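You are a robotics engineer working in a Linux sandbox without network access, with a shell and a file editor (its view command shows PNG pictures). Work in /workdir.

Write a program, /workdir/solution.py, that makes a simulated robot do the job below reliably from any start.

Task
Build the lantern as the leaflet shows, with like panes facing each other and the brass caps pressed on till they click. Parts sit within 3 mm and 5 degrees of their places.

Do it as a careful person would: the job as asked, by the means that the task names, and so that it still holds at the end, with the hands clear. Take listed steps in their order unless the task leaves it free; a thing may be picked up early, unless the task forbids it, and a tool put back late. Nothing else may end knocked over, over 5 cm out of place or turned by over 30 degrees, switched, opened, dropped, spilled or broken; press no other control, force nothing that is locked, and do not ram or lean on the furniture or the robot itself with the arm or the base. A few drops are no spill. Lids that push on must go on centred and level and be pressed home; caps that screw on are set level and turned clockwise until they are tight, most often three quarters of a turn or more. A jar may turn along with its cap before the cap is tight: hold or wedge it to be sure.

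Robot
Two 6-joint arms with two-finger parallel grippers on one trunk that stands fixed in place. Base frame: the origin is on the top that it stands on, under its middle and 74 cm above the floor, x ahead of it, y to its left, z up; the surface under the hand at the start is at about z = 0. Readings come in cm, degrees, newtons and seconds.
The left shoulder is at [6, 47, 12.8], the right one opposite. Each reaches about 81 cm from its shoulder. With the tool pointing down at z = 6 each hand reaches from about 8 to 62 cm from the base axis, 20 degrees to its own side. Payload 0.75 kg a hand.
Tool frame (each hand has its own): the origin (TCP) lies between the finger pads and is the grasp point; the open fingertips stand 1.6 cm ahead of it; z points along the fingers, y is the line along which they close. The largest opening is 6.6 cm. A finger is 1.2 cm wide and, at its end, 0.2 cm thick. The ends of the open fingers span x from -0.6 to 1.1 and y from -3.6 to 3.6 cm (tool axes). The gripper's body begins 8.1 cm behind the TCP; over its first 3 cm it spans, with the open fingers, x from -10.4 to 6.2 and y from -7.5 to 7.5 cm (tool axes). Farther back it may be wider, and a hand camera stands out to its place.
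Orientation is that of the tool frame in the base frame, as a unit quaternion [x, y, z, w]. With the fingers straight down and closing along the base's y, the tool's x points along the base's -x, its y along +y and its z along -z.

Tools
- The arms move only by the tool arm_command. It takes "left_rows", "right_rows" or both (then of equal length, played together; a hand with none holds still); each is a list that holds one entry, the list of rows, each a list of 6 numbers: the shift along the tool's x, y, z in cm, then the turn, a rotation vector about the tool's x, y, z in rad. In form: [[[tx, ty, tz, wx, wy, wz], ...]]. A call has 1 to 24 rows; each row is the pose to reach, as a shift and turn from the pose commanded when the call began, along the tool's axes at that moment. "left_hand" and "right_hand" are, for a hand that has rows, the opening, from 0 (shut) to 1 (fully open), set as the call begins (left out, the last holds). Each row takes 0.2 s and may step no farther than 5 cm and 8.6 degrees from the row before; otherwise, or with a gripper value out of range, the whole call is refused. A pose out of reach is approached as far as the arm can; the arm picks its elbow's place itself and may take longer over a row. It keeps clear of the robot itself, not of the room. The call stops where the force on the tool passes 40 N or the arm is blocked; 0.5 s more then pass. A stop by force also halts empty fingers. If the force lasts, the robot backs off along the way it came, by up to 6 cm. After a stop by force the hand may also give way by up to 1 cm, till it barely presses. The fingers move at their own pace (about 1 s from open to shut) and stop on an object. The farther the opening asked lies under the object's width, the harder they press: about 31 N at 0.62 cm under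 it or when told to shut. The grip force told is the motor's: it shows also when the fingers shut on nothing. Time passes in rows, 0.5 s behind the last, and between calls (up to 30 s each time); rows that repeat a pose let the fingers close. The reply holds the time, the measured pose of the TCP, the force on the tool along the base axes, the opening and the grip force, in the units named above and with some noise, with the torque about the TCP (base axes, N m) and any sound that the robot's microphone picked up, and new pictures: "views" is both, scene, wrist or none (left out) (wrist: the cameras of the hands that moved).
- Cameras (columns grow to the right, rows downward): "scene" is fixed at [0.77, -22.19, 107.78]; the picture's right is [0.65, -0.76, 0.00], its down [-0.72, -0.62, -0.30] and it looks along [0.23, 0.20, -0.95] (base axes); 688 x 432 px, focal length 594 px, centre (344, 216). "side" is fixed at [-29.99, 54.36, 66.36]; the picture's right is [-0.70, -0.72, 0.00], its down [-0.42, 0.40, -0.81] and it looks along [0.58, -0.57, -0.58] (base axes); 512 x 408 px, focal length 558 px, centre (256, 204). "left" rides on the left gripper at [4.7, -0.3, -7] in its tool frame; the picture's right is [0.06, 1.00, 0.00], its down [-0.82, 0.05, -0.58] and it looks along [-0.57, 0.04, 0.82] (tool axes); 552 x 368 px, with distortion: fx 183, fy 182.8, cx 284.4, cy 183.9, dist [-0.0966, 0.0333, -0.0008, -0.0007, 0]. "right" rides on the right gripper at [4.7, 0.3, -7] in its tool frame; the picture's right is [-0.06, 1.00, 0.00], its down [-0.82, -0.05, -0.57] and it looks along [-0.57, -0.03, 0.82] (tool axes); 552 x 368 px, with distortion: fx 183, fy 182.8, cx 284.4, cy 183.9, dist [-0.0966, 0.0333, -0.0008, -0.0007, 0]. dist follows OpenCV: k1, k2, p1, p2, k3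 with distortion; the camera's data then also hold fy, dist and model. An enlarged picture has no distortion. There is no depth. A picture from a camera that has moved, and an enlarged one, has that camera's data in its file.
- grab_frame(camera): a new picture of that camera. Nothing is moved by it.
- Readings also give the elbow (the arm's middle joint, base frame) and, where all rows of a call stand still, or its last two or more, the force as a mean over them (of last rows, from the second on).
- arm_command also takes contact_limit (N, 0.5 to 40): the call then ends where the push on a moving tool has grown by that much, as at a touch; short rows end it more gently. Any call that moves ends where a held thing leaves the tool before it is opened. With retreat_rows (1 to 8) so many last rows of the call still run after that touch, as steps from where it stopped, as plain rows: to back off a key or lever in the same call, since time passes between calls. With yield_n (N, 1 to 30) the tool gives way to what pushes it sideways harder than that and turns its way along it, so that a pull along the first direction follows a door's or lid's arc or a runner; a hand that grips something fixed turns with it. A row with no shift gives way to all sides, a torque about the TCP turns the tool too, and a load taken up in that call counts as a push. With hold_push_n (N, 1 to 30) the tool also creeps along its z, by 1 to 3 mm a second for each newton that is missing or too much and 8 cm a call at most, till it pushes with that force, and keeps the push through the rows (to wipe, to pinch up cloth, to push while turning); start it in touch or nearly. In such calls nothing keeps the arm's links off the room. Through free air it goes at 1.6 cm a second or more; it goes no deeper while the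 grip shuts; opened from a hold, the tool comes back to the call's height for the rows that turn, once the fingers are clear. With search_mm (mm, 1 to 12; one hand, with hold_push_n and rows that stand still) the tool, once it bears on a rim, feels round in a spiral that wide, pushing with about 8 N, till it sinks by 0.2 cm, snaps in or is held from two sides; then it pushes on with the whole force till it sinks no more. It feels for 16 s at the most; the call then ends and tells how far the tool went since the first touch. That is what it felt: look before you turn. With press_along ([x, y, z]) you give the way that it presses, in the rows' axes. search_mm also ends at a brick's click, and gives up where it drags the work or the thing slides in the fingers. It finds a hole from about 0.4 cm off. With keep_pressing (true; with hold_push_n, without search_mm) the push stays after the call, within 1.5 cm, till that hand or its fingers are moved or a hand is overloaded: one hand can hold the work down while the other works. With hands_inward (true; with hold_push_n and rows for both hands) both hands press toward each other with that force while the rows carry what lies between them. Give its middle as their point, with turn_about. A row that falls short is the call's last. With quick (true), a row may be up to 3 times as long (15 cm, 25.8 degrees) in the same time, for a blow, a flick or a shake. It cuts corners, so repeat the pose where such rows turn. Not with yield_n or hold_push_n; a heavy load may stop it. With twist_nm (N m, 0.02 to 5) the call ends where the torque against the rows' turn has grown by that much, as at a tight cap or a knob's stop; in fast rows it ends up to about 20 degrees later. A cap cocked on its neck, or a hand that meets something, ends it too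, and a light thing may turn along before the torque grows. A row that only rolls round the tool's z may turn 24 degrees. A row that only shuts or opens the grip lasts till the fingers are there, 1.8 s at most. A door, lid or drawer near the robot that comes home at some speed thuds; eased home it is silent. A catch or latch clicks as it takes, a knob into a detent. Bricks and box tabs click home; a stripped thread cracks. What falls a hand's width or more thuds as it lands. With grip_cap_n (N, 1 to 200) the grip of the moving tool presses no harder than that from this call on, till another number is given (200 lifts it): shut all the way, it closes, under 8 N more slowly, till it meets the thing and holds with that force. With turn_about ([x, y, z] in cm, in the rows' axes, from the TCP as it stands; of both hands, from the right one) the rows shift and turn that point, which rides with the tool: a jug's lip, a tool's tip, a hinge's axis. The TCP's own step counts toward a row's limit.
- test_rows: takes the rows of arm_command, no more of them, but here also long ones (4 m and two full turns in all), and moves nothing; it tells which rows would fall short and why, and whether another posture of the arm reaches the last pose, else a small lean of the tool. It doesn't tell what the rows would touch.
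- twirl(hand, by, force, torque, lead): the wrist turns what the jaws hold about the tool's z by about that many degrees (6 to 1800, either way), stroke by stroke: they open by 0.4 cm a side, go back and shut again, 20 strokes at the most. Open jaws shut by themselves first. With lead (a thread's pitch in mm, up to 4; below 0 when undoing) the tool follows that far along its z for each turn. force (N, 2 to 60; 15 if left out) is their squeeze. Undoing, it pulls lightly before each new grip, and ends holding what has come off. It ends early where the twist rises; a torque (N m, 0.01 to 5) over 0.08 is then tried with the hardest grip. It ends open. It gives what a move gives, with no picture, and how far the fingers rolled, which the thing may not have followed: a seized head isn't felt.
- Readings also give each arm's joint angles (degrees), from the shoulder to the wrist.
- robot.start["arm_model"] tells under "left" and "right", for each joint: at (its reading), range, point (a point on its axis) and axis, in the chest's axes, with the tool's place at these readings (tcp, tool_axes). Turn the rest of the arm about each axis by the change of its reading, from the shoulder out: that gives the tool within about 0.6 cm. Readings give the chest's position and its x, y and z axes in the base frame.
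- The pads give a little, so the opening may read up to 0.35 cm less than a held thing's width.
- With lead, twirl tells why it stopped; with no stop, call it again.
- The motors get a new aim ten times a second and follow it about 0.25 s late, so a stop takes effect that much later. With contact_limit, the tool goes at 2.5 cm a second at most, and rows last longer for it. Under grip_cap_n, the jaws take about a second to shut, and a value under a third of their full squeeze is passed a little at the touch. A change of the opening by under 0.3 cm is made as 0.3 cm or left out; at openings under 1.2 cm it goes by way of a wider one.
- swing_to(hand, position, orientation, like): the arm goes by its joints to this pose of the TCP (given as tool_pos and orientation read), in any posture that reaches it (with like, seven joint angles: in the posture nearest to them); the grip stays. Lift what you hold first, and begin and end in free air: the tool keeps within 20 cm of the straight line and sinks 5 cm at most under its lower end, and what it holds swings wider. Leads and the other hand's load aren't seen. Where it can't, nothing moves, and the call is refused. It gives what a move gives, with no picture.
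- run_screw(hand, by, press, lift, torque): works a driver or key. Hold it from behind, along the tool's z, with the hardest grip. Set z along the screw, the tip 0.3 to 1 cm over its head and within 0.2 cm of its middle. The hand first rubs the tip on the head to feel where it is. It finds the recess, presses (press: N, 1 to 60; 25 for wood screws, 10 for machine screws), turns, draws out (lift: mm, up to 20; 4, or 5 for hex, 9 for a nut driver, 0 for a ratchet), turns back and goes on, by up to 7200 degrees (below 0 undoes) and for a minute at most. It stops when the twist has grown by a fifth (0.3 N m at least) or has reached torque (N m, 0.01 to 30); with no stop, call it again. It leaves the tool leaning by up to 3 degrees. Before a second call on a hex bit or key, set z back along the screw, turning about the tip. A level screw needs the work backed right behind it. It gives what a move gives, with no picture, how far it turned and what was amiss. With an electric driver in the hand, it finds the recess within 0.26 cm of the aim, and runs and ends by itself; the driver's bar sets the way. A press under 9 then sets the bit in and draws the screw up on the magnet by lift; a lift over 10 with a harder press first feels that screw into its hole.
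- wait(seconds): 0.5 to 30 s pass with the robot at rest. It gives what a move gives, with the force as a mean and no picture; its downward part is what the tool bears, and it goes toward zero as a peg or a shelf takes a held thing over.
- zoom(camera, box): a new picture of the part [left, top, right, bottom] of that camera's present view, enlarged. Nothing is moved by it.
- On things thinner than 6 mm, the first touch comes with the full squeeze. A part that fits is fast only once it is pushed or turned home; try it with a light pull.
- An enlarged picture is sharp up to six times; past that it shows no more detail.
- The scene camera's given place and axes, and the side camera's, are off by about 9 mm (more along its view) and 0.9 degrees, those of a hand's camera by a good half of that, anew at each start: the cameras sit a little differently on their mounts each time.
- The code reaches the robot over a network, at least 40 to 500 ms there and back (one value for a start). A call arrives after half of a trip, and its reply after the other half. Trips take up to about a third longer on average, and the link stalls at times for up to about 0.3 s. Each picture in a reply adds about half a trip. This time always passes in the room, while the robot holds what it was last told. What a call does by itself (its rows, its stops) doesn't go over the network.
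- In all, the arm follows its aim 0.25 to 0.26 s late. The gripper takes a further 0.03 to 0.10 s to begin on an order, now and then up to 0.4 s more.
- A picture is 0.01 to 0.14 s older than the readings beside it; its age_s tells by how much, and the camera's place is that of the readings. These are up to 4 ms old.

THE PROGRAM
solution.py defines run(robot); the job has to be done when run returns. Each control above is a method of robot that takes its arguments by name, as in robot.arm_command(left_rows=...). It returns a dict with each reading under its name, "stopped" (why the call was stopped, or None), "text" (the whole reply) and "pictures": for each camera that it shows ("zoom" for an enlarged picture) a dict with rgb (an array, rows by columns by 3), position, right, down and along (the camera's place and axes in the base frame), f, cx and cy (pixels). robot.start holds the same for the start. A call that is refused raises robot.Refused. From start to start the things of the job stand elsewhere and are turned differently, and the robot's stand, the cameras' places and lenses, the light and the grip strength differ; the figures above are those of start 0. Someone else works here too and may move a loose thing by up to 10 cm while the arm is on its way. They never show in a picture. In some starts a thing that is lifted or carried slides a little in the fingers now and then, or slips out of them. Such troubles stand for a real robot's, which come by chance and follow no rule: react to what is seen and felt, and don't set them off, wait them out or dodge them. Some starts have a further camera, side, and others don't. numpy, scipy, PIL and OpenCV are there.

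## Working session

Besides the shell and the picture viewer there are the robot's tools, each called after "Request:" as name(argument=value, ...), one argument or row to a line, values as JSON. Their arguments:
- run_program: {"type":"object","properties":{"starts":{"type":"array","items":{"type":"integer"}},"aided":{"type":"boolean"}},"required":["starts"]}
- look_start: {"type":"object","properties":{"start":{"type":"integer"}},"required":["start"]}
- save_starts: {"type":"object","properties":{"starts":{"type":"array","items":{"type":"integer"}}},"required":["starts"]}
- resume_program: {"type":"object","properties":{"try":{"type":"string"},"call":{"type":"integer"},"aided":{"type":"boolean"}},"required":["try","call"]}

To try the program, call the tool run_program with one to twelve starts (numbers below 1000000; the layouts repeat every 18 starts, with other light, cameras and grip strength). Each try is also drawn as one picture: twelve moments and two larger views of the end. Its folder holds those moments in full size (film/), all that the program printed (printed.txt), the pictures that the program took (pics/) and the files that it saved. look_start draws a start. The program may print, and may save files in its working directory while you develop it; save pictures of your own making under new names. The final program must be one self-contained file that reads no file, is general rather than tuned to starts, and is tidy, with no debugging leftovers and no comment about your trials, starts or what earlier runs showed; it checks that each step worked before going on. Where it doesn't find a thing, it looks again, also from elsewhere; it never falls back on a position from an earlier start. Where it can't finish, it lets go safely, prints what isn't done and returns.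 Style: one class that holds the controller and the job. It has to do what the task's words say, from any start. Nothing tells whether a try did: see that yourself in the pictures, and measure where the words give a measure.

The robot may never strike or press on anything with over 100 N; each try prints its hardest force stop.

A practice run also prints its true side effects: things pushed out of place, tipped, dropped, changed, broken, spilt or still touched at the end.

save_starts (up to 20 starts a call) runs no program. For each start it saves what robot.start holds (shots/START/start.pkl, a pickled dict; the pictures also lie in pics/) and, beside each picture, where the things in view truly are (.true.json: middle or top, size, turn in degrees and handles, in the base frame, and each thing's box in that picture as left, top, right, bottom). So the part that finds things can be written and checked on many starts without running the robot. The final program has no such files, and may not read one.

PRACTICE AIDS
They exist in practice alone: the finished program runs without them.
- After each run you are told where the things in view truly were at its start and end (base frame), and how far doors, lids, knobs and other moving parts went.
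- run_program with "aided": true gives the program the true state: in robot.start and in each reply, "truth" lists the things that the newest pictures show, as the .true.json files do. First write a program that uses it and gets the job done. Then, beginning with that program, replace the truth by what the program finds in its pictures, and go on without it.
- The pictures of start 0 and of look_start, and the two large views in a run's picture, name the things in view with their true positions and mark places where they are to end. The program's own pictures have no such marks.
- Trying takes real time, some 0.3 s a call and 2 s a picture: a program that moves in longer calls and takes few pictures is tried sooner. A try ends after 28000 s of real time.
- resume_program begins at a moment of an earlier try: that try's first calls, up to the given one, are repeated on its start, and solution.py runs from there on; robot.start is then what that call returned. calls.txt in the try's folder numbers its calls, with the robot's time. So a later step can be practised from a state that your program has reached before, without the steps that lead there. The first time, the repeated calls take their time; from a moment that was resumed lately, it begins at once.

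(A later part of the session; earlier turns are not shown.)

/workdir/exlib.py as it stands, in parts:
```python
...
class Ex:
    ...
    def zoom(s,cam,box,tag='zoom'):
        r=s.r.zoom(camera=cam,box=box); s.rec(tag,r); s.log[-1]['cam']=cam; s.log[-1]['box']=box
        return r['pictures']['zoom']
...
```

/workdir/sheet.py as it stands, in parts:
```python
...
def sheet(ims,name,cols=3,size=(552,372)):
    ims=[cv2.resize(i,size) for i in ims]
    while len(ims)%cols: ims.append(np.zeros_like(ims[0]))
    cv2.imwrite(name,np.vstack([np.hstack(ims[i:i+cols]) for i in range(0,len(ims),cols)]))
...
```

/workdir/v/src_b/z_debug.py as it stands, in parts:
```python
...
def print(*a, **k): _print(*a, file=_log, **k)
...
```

View /workdir/runs/033_start207/film.png

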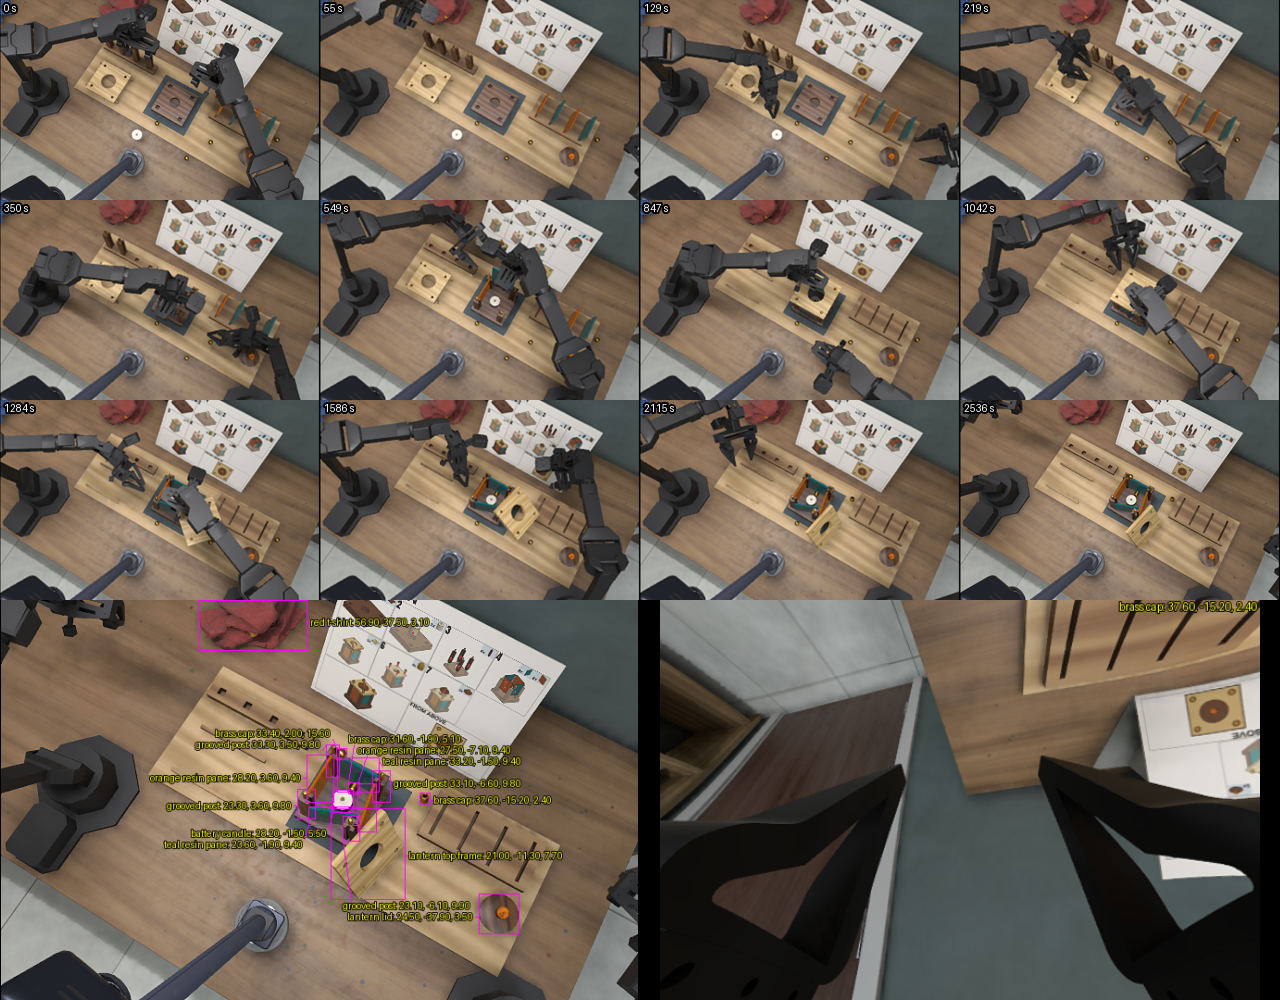

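```bash
cd /workdir && ls runs/033_start207 runs/033_start207/film; head -5 runs/033_start207/calls.txt; grep -n -i -E 'stop|heard|left the' runs/033_start207/calls.txt | cut -c1-200 | head -40
```

```text
runs/033_start207:
calls.txt
film
film.png
pics
printed.txt
solution.py

runs/033_start207/film:
00_0s.png
01_55s.png
02_129s.png
03_219s.png
04_350s.png
05_549s.png
06_847s.png
07_1042s.png
08_1284s.png
09_1586s.png
10_2115s.png
11_2536s.png
1 2.2 s swing_to
2 3.3 s swing_to
3 7.4 s arm_command
4 11.7 s arm_command
5 15.8 s arm_command
```

```bash
cd /workdir && ls runs/033_start207/pics | wc -l; ls runs/033_start207/pics | grep png | sed -n '40,110p' | tr '\n' ' '; awk '$2>150 && $2<560' runs/033_start207/calls.txt | awk '{printf "%s:%s:%s ", $1,$2,substr($4,1,1)}'; cat sheet.py
```

```text
1038
092_zoom.png 099_zoom.png 1002_zoom.png 1010_zoom.png 1011_zoom.png 1012_zoom.png 1016_zoom.png 1017_zoom.png 1018_zoom.png 1024_zoom.png 1025_zoom.png 1030_zoom.png 1031_zoom.png 1032_zoom.png 1033_zoom.png 1034_zoom.png 1035_zoom.png 1036_zoom.png 1038_zoom.png 1041_zoom.png 1042_zoom.png 1043_zoom.png 1044_zoom.png 1045_zoom.png 1046_zoom.png 1047_zoom.png 1049_zoom.png 1050_zoom.png 1052_zoom.png 1053_zoom.png 1055_zoom.png 1057_zoom.png 1061_zoom.png 1063_zoom.png 1065_zoom.png 1067_zoom.png 1069_zoom.png 1071_zoom.png 1073_zoom.png 1077_zoom.png 1079_zoom.png 107_zoom.png 1081_zoom.png 1083_zoom.png 1085_zoom.png 1087_zoom.png 1088_zoom.png 1089_zoom.png 108_zoom.png 1091_zoom.png 1092_zoom.png 1094_zoom.png 1095_zoom.png 1096_zoom.png 1097_zoom.png 1099_zoom.png 109_zoom.png 1101_zoom.png 1103_zoom.png 1105_zoom.png 1108_zoom.png 1110_zoom.png 1114_zoom.png 1116_zoom.png 1118_zoom.png 1120_zoom.png 1122_zoom.png 1124_zoom.png 1126_zoom.png 1127_zoom.png 1129_zoom.png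 64:150.2:z 65:154.2:a 66:154.5:z 67:156.2:z 68:156.6:z 69:163.2:a 70:165.0:a 71:165.3:z 72:173.7:a 73:175.5:a 74:181.3:a 75:184.5:a 76:184.8:z 77:186.8:a 78:189.0:a 79:190.8:a 80:193.2:a 81:197.7:a 82:203.0:a 83:203.3:z 84:203.7:z 85:204.4:z 86:206.3:a 87:207.5:a 88:207.8:z 89:208.2:z 90:208.7:z 91:210.5:a 92:211.7:a 93:213.8:a 94:215.3:a 95:215.6:z 96:216.1:z 97:217.8:a 98:219.4:a 99:221.8:a 100:222.2:z 101:222.6:z 102:223.0:z 103:232.3:a 104:234.5:a 105:240.3:a 106:241.7:a 107:242.0:z 108:243.9:a 109:246.7:a 110:248.5:a 111:250.9:a 112:257.1:a 113:262.7:a 114:263.9:a 115:269.1:a 116:269.3:z 117:269.7:z 118:270.2:z 119:272.3:a 120:273.5:a 121:274.6:a 122:274.9:z 123:275.4:z 124:275.8:z 125:277.8:a 126:278.9:a 127:280.1:a 128:282.3:a 129:283.8:a 130:284.1:z 131:284.5:z 132:284.9:z 133:286.9:a 134:288.5:a 135:291.3:a 136:291.6:z 137:292.0:z 138:292.4:z 139:300.6:a 140:305.4:a 141:305.7:z 142:307.6:a 143:310.4:a 144:312.2:a 145:314.6:a 146:319.1:a 147:324.9:a 148:326.2:a 149:331.0:a 150:331.3:z 151:331.8:z 152:333.7:a 153:334.9:a 154:336.1:a 155:337.3:a 156:337.6:z 157:338.1:z 158:339.8:a 159:342.0:a 160:343.5:a 161:343.8:z 162:344.2:z 163:346.1:a 164:347.6:a 165:350.4:a 166:350.7:z 167:351.2:z 168:351.6:z 169:358.7:a 170:359.0:z 171:361.0:a 172:363.8:a 173:365.6:a 174:368.0:a 175:372.9:a 176:376.1:a 177:376.4:z 178:376.8:z 179:377.2:z 180:379.2:a 181:380.4:a 182:380.7:z 183:381.2:z 184:381.6:z 185:383.7:a 186:384.9:a 187:386.1:a 188:387.3:a 189:389.4:a 190:390.9:a 191:392.0:a 192:392.4:z 193:392.9:z 194:393.3:z 195:395.3:a 196:396.5:a 197:398.7:a 198:400.1:a 199:400.3:z 200:400.8:z 201:402.7:a 202:404.2:a 203:407.0:a 204:407.3:z 205:407.7:z 206:408.1:z 207:408.6:z 208:417.1:a 209:417.4:z 210:419.4:a 211:422.2:a 212:424.0:a 213:426.4:a 214:430.9:a 215:435.4:a 216:435.7:z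 217:436.1:z 218:436.5:z 219:436.9:z 220:439.4:a 221:440.5:a 222:440.8:z 223:441.3:z 224:441.7:z 225:442.2:z 226:444.2:a 227:445.4:a 228:446.6:a 229:448.8:a 230:450.2:a 231:450.5:z 232:450.9:z 233:451.4:z 234:453.4:a 235:455.1:a 236:457.9:a 237:458.2:z 238:458.6:z 239:459.0:z 240:459.4:z 241:466.2:a 242:469.2:a 243:469.5:z 244:471.4:a 245:473.8:a 246:475.6:a 247:478.2:a 248:483.6:a 249:489.6:a 250:490.8:a 251:495.2:a 252:495.5:z 253:495.9:z 254:497.6:a 255:499.2:a 256:499.5:z 257:500.0:z 258:501.6:a 259:503.8:a 260:505.8:a 261:507.8:a 262:509.8:a 263:510.1:z 264:511.6:a 265:513.2:a 266:515.6:a 267:515.9:z 268:516.4:z 269:521.2:a 270:521.5:z 271:523.4:a 272:525.6:a 273:527.8:a 274:530.3:a 275:536.1:a 276:537.8:a 277:541.1:a 278:541.4:z 279:541.8:z 280:543.8:a 281:545.6:a 282:545.9:z 283:546.3:z 284:548.1:a 285:549.3:a 286:550.5:a 287:552.7:a 288:554.7:a 289:556.7:a 290:558.8:a 291:559.0:z 292:559.5:z import pickle,cv2,numpy as np,sys
def sheet(ims,name,cols=3,size=(552,372)):
    ims=[cv2.resize(i,size) for i in ims]
    while len(ims)%cols: ims.append(np.zeros_like(ims[0]))
    cv2.imwrite(name,np.vstack([np.hstack(ims[i:i+cols]) for i in range(0,len(ims),cols)]))
if __name__=='__main__':
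    L=pickle.load(open(sys.argv[1]+'/log.pkl','rb'))
    ims=[]
    for i,e in enumerate(L):
        if 'cam' in e:
            im=list(e['pictures'].values())[0]['rgb'][:,:,::-1].copy()
            cv2.putText(im,f"{i} {e['tag']} {e['cam']}",(5,18),0,.55,(0,255,255),1); ims.append(im)
    for k in range(0,len(ims),12): sheet(ims[k:k+12],f'v/s{k//12}.png')
    print(len(ims))
```

```bash
cd /workdir && cat > pv.py <<'EOF'
import sys,cv2,numpy as np,glob
from sheet import sheet
d=sys.argv[1]; ims=[]
for n in sys.argv[2:]:
    f=glob.glob(f'{d}/pics/{int(n):03d}_*.png')
    if not f: continue
    im=cv2.imread(f[0]); cv2.putText(im,n,(5,28),0,1,(0,255,255),2); ims.append(im)
sheet(ims,'v/pv.png',cols=4,size=(400,270))
EOF
python3 pv.py runs/033_start207 141 150 151 156 157 161 162 166 167 168 170 177 178 179 182 183
```

```text
(no output)
```

View /workdir/v/pv.png

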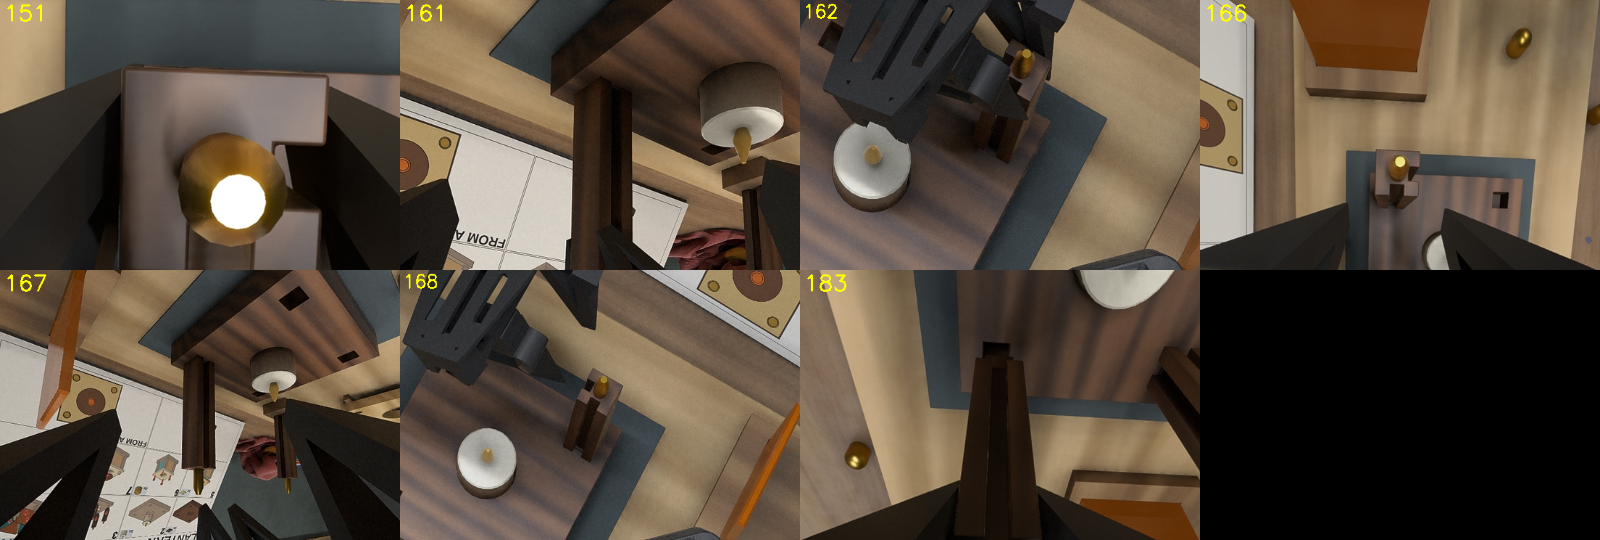

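```bash
cd /workdir && ls runs/033_start207/pics/*.png | sed 's/.*\///; s/_zoom.png//' | sort -n | awk '$1>100 && $1<420' | tr '\n' ' '; python3 pv.py runs/033_start207 $(ls runs/033_start207/pics/*.png | sed 's/.*\///; s/_zoom.png//' | sort -n | awk '$1>168 && $1<212')
```

```text
107 108 109 112 113 115 120 121 126 127 128 134 145 146 147 151 152 153 160 161 162 166 167 168 172 183 184 189 190 194 195 200 201 202 204 212 213 214 217 218 219 227 228 230 235 236 240 241 242 243 246 253 254 255 256 260 261 262 263 269 270 271 275 276 277 278 282 292 293 296 297 303 307 308 311 319 320 323 324 333 334 338 339 342 349 350 353 354 360 361 365 366 369 377 378 379 382 383 384 392 393 397 398 401 411 413 417 418 419 
```

View /workdir/v/pv.png

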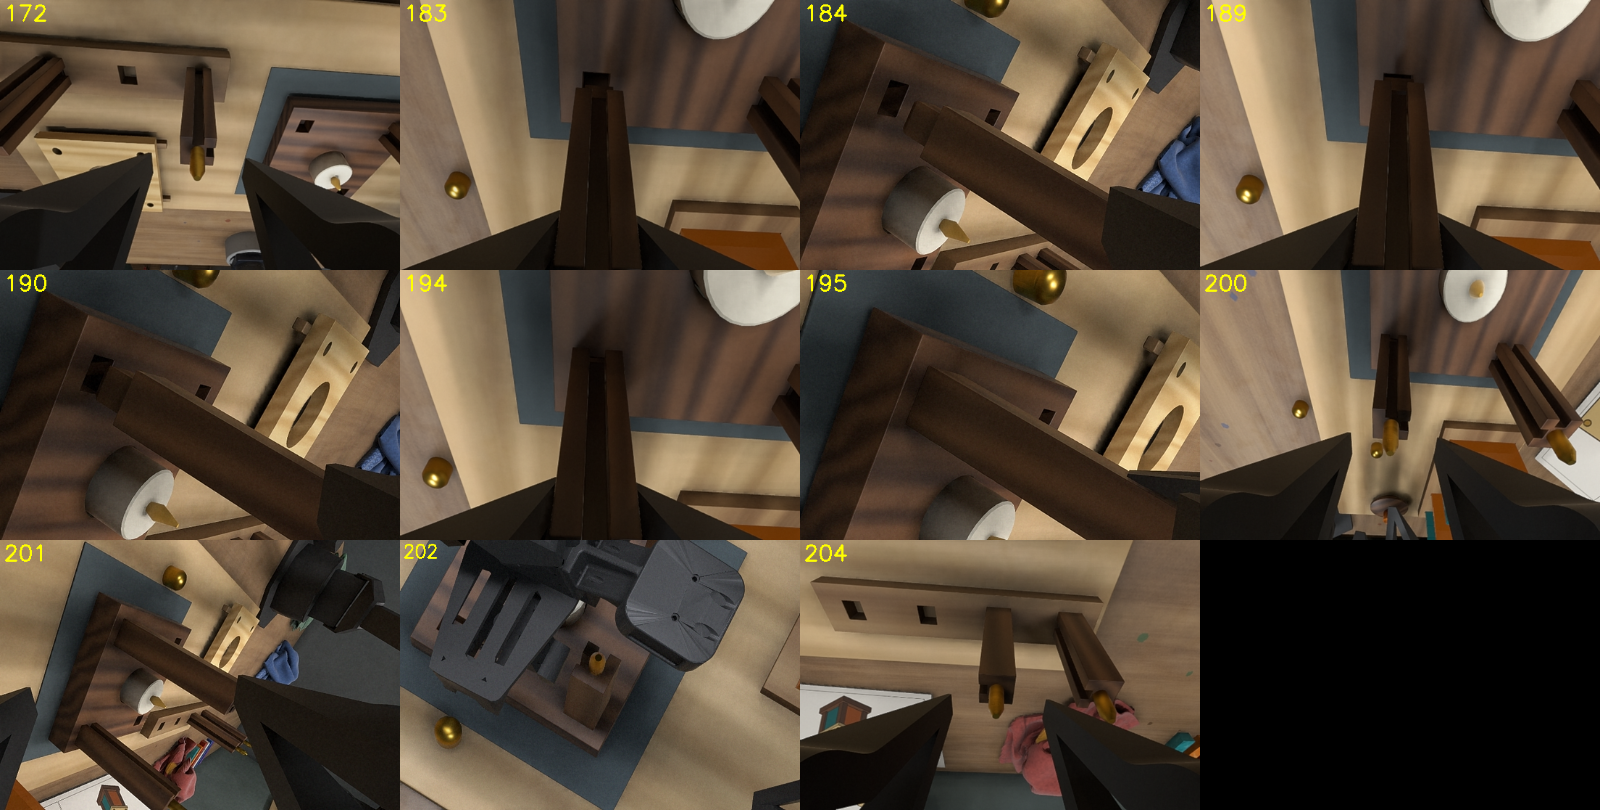

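```bash
cd /workdir && python3 pv.py runs/033_start207 $(ls runs/033_start207/pics/*.png | sed 's/.*\///; s/_zoom.png//' | sort -n | awk '$1>330 && $1<402')
```

```text
(no output)
```

View /workdir/v/pv.png

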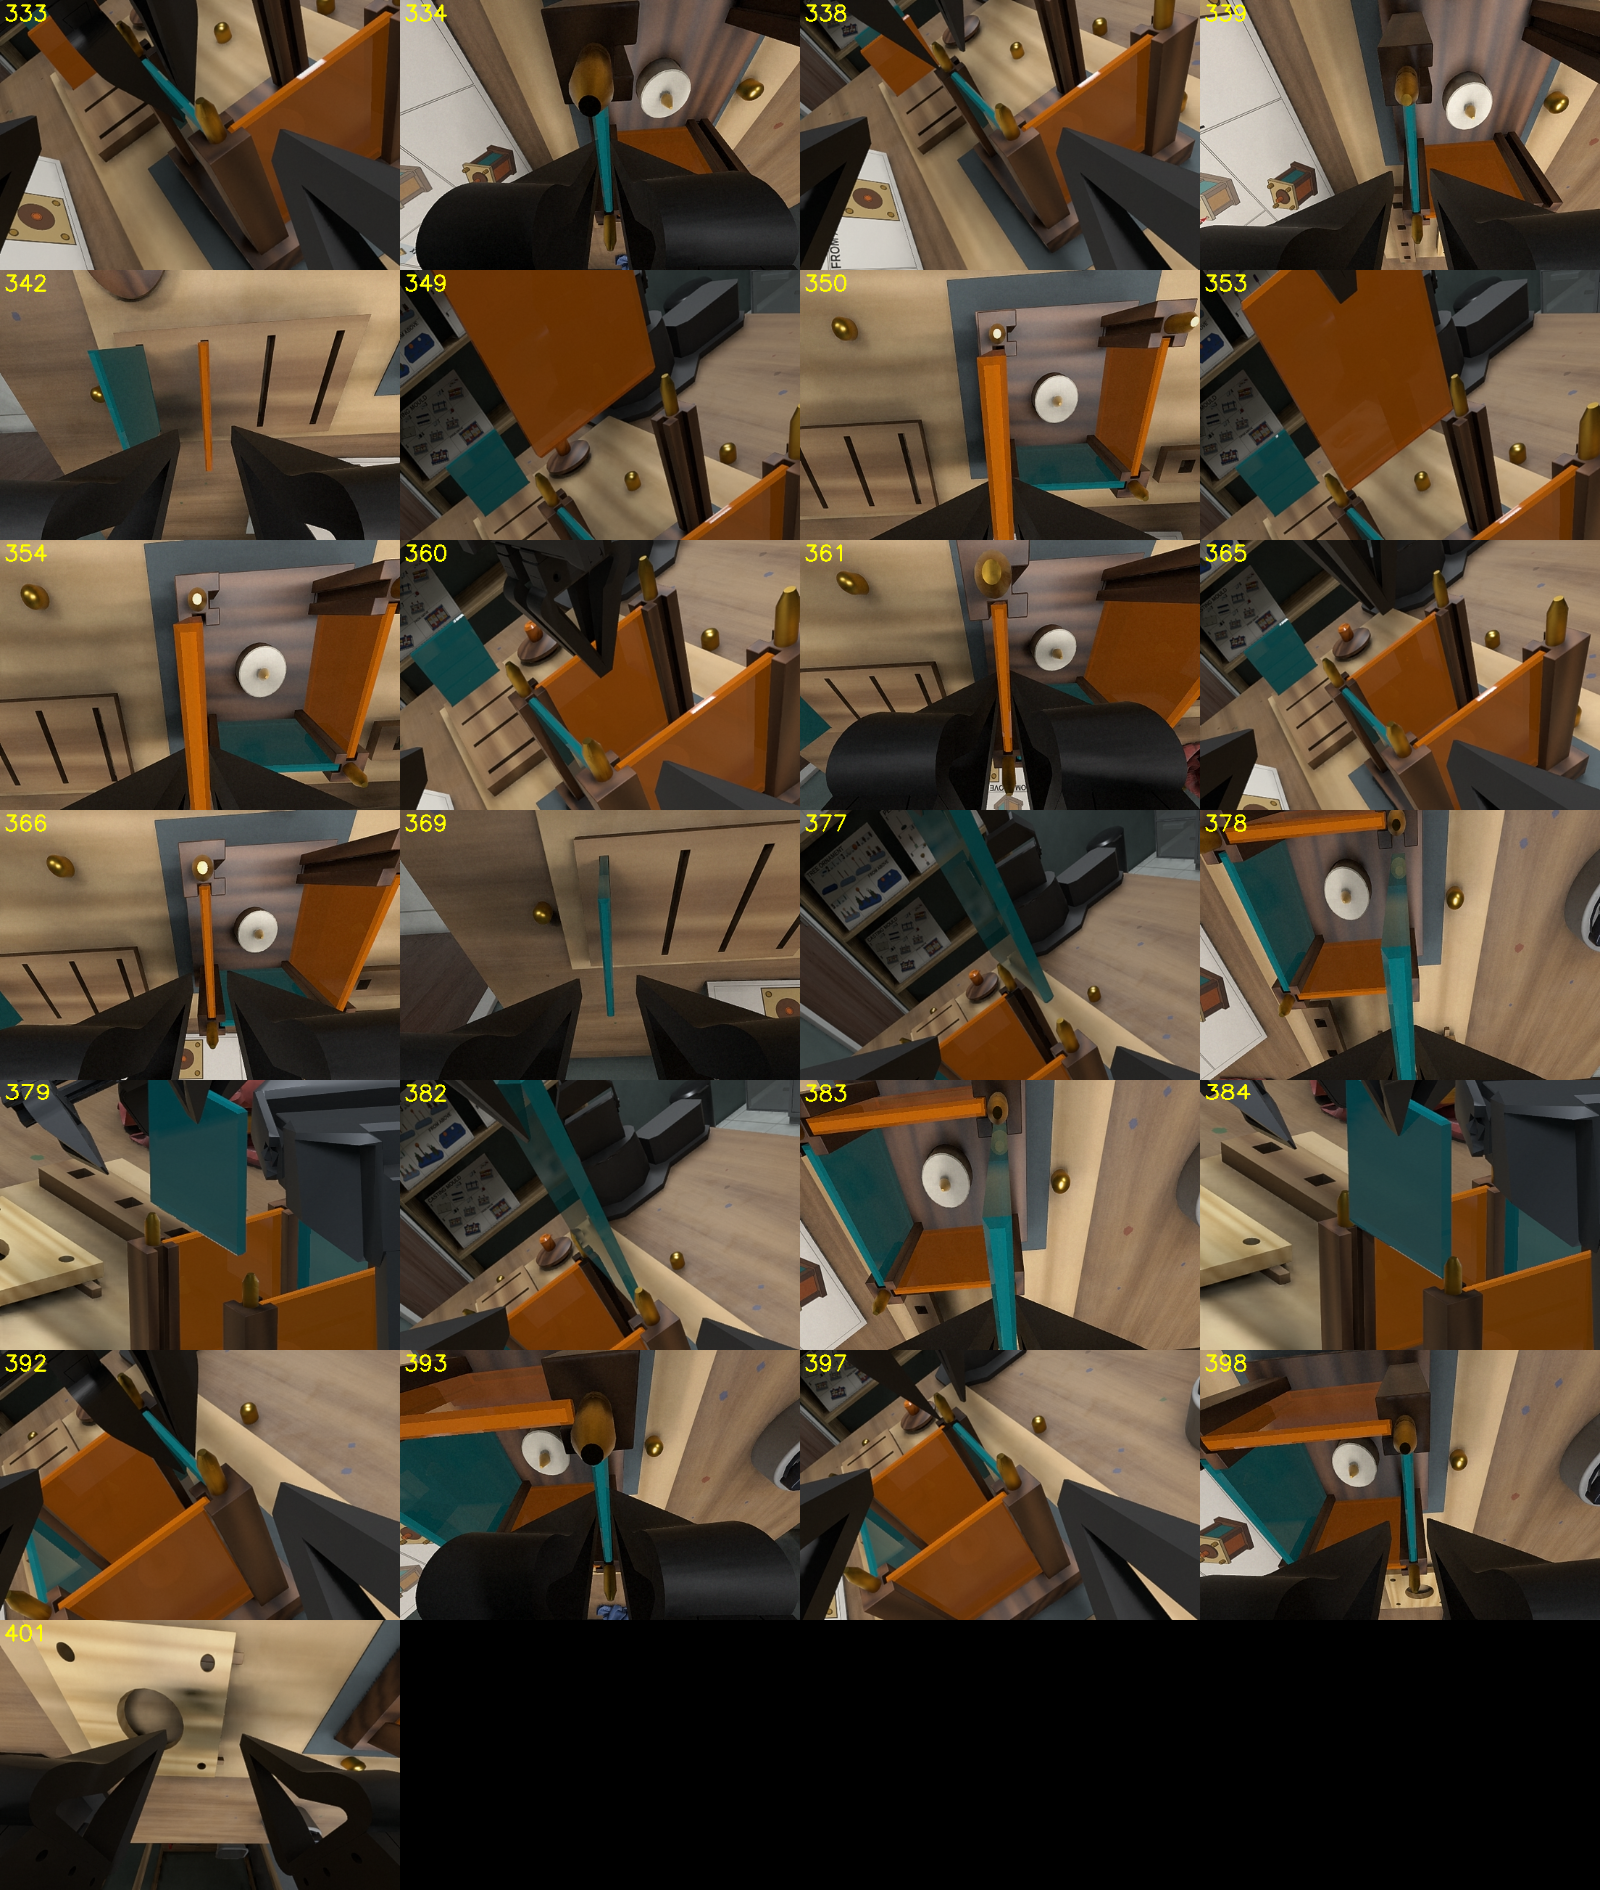

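```bash
cd /workdir && python3 pv.py runs/033_start207 $(ls runs/033_start207/pics/*.png | sed 's/.*\///; s/_zoom.png//' | sort -n | awk '$1>400' | head -24); sed -n '396,470p' runs/033_start207/calls.txt | awk '{printf "%s:%s:%s ", $1,$2,substr($4,1,1)}'
```

```text
396:758.3:a 397:761.7:z 398:762.2:z 399:766.3:a 400:766.6:z 401:770.3:a 402:770.6:z 403:772.5:a 404:774.6:a 405:776.6:a 406:779.2:a 407:785.1:a 408:786.3:a 409:791.1:a 410:791.5:z 411:791.9:z 412:792.3:z 413:794.4:a 414:795.6:a 415:796.8:a 416:797.1:z 417:797.5:z 418:799.3:a 419:800.5:a 420:802.7:a 421:804.3:a 422:804.6:z 423:805.1:z 424:806.7:a 425:808.3:a 426:810.5:a 427:810.9:z 428:811.3:z 429:811.7:z 430:847.4:a 431:849.4:a 432:849.7:z 433:851.6:a 434:853.4:a 435:854.6:a 436:856.4:a 437:858.3:a 438:863.6:a 439:869.5:a 440:874.1:a 441:878.9:a 442:879.2:z 443:879.7:z 444:881.4:a 445:882.6:a 446:883.8:a 447:884.0:z 448:884.5:z 449:886.1:a 450:888.2:a 451:889.4:a 452:889.8:z 453:890.2:z 454:892.1:a 455:893.6:a 456:895.1:a 457:896.5:a 458:897.7:a 459:899.3:a 460:901.3:a 461:901.6:z 462:902.0:z 463:902.4:z 464:909.3:a 465:912.6:a 466:914.5:a 467:915.8:a 468:917.0:a 469:918.8:a 470:920.2:a 
```

View /workdir/v/pv.png

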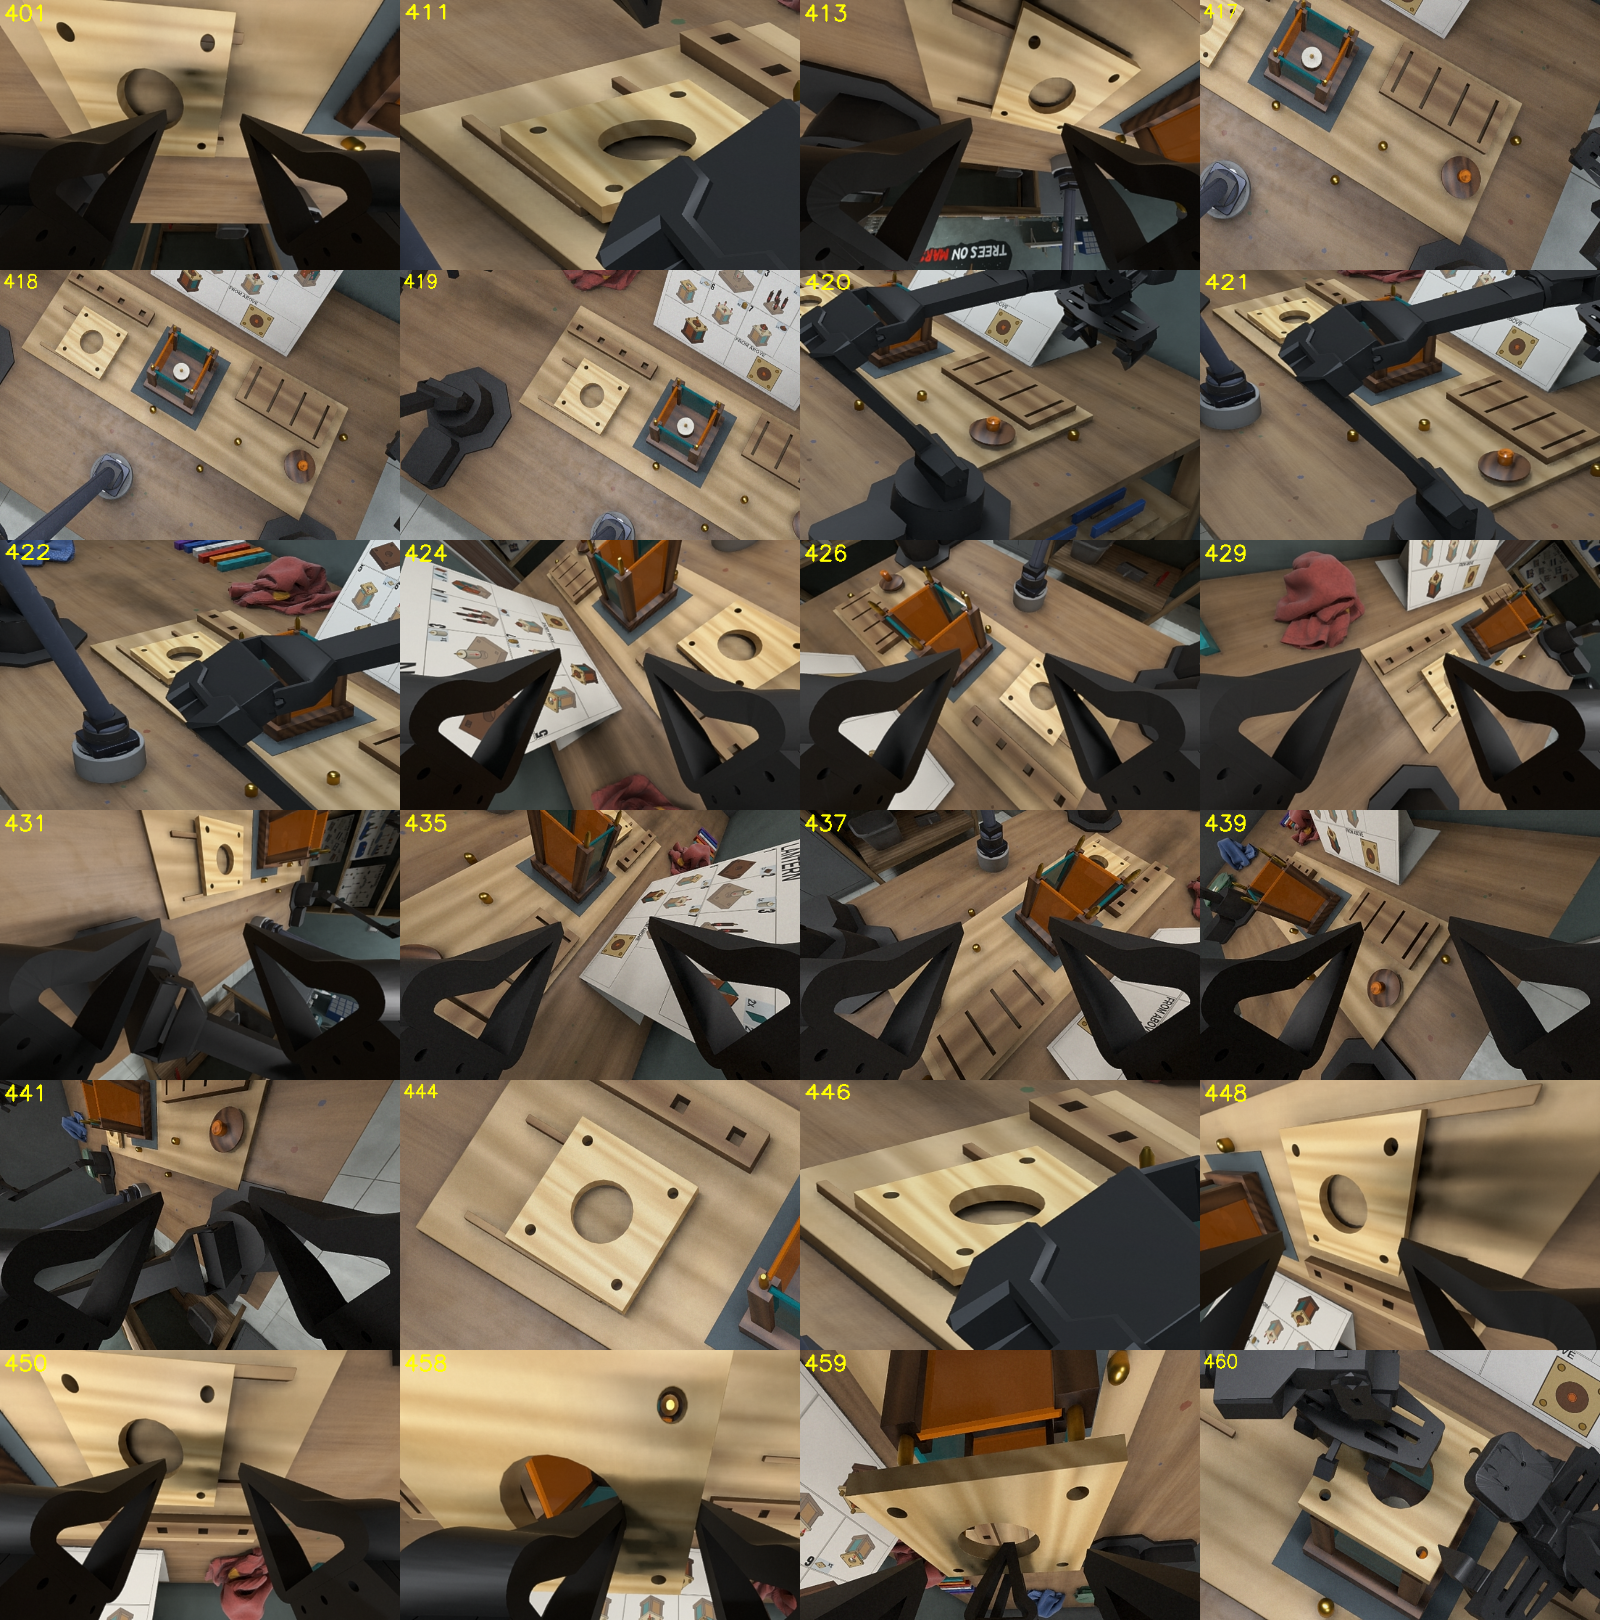

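```bash
cd /workdir && python3 pv.py runs/033_start207 $(ls runs/033_start207/pics/*.png | sed 's/.*\///; s/_zoom.png//' | sort -n | awk '$1>460' | head -24)
```

```text
(no output)
```

View /workdir/v/pv.png

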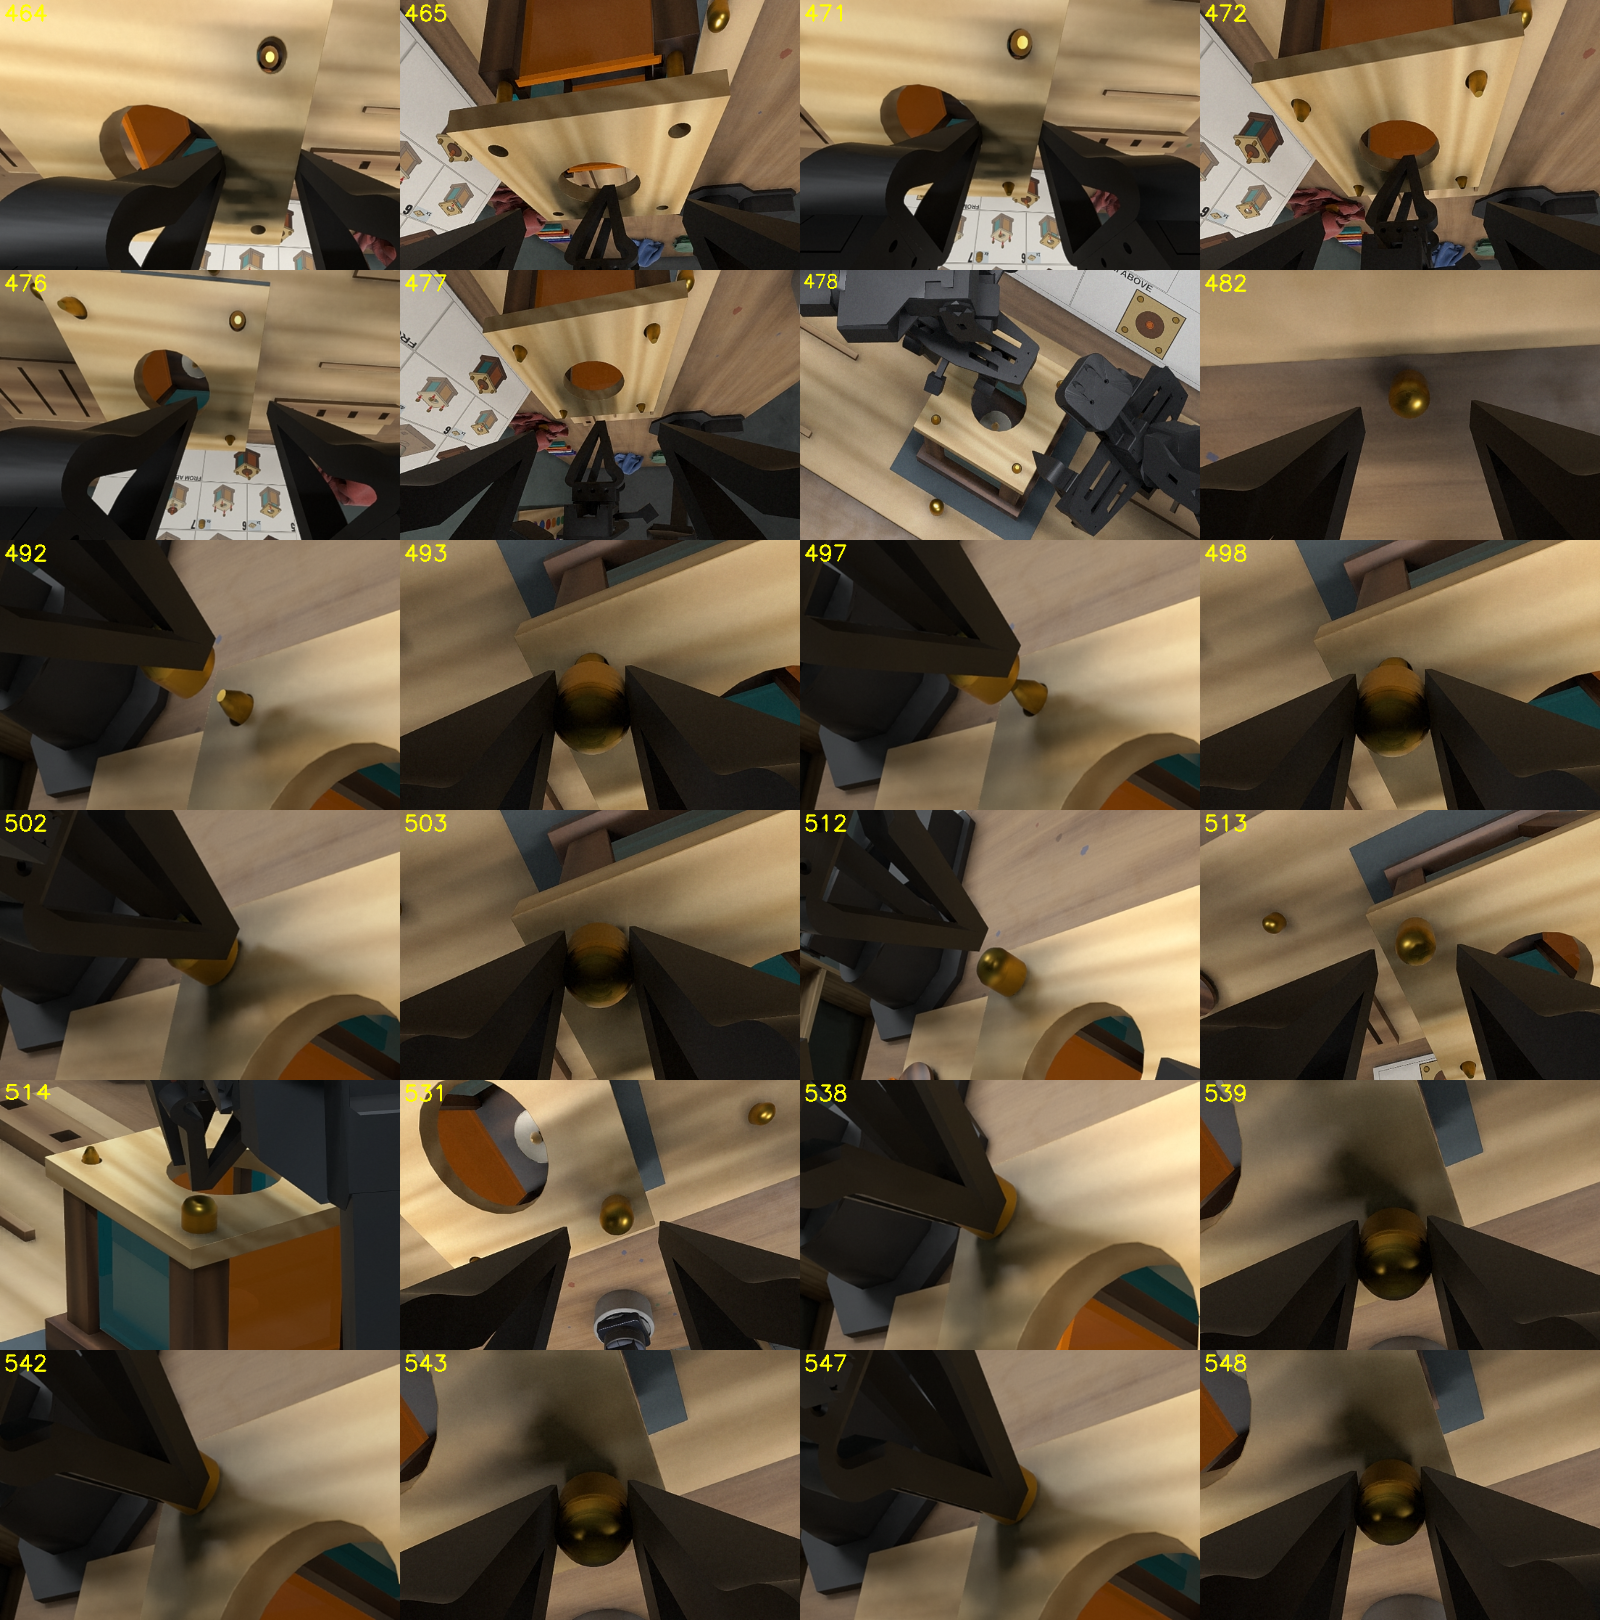

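```bash
cd /workdir && sed -n '462,535p' runs/033_start207/calls.txt | awk '{printf "%s:%s:%s ", $1,$2,substr($4,1,1)}'; echo; cat runs/033_start207/pics/502_zoom.json | head -c 600; echo; ls runs/033_start207/pics/*.png | sed 's/.*\///; s/_zoom.png//' | sort -n | awk '$1<515' | wc -l;  awk '$4=="zoom"{n++; if ($1>480 && $1<500) print n, $1}' runs/033_start207/calls.txt
```

```text
462:902.0:z 463:902.4:z 464:909.3:a 465:912.6:a 466:914.5:a 467:915.8:a 468:917.0:a 469:918.8:a 470:920.2:a 471:921.6:a 472:923.1:a 473:924.5:a 474:925.9:a 475:927.6:a 476:928.6:s 477:930.2:a 478:931.8:a 479:937.4:a 480:937.7:z 481:939.6:a 482:941.4:a 483:943.2:a 484:945.2:a 485:947.0:a 486:947.5:z 487:947.9:z 488:949.5:a 489:950.7:a 490:951.0:z 491:951.5:z 492:953.0:a 493:955.2:a 494:956.4:a 495:956.7:z 496:957.1:z 497:959.0:a 498:960.4:a 499:961.7:a 500:963.1:a 501:964.3:a 502:965.9:a 503:968.0:a 504:968.3:z 505:968.7:z 506:969.2:z 507:976.2:a 508:979.5:a 509:981.3:a 510:983.3:a 511:984.7:a 512:986.1:a 513:987.5:a 514:989.1:a 515:990.7:a 516:999.1:a 517:1001.5:a 518:1001.8:z 519:1003.7:a 520:1005.5:a 521:1007.2:a 522:1009.3:a 523:1015.0:a 524:1015.6:z 525:1016.0:z 526:1017.7:a 527:1018.9:a 528:1019.2:z 529:1019.7:z 530:1021.3:a 531:1022.5:a 532:1023.7:a 533:1024.9:a 534:1027.5:a 535:1028.8:a 
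{"position": [33.45, 9.75, 30.13], "right": [-0.1549, 0.6282, -0.7625], "down": [0.9856, 0.0446, -0.1635], "along": [-0.0688, -0.7768, -0.626], "f": 1066.8, "cx": 247.6, "cy": 552.7, "age_s": 0.04}
185
183 486
184 487
185 490
186 491
187 495
188 496
```

```bash
cd /workdir && paste <(ls runs/033_start207/pics/*_zoom.png | sed 's/.*\///; s/_zoom.png//' | sort -n) <(awk '$4=="zoom"{print $1, $2}' runs/033_start207/calls.txt) | awk '$1>470 && $1<560'; grep -c swing runs/033_start207/calls.txt; grep swing runs/033_start207/calls.txt | tr '\n' ' '
```

```text
471	422 804.6
472	423 805.1
476	427 810.9
477	428 811.3
478	429 811.7
482	432 849.7
492	442 879.2
493	443 879.7
497	447 884.0
498	448 884.5
502	452 889.8
503	453 890.2
512	461 901.6
513	462 902.0
514	463 902.4
531	480 937.7
538	486 947.5
539	487 947.9
542	490 951.0
543	491 951.5
547	495 956.7
548	496 957.1
556	504 968.3
557	505 968.7
558	506 969.2
18
1 2.2 s swing_to 2 3.3 s swing_to 364 688.3 s swing_to 476 928.6 s swing_to 544 1039.6 s swing_to 555 1052.4 s swing_to 566 1065.2 s swing_to 574 1073.8 s swing_to 576 1076.3 s swing_to 584 1084.6 s swing_to 586 1087.0 s swing_to 711 1297.3 s swing_to 723 1311.4 s swing_to 735 1325.1 s swing_to 746 1337.1 s swing_to 758 1350.1 s swing_to 771 1373.9 s swing_to 812 1458.3 s swing_to 
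```

```bash
cd /workdir && cat > solution.py <<'EOF'
import numpy as np
from scipy.spatial.transform import Rotation
def extra(r): return [l for l in r['text'].split('\n') if l.strip() and not l.startswith(('left_', 'right_', 'chest', 'clock'))]
def show(robot):
    r = robot.zoom(camera='scene', box=[0,0,688,432])
    print(extra(r), [(t['name'].split()[-1], t['centre'], t['tilt']) for t in r['truth'] if t['centre'][2] > 9.6 and 'pane' not in t['name']])
def run(robot):
    s = robot.start; print(extra(s), s.get('right_width'), s.get('left_width'))
    r = robot.wait(seconds=0.5); print(extra(r), r['right_width'], r['left_width'])
    show(robot)
    h = 'right' if r['right_width'] < 3 else 'left'
    R = Rotation.from_quat(r[h + '_orientation']).as_matrix()
    up = R.T @ np.array([0, 0, 1.0])
    r = robot.arm_command(**{h + '_rows': [[list(up * k * 0.3) + [0, 0, 0] for k in range(1, 7)]]}); print(extra(r), r[h + '_tool_pos'])
    show(robot)
EOF
```

```text
(no output)
```

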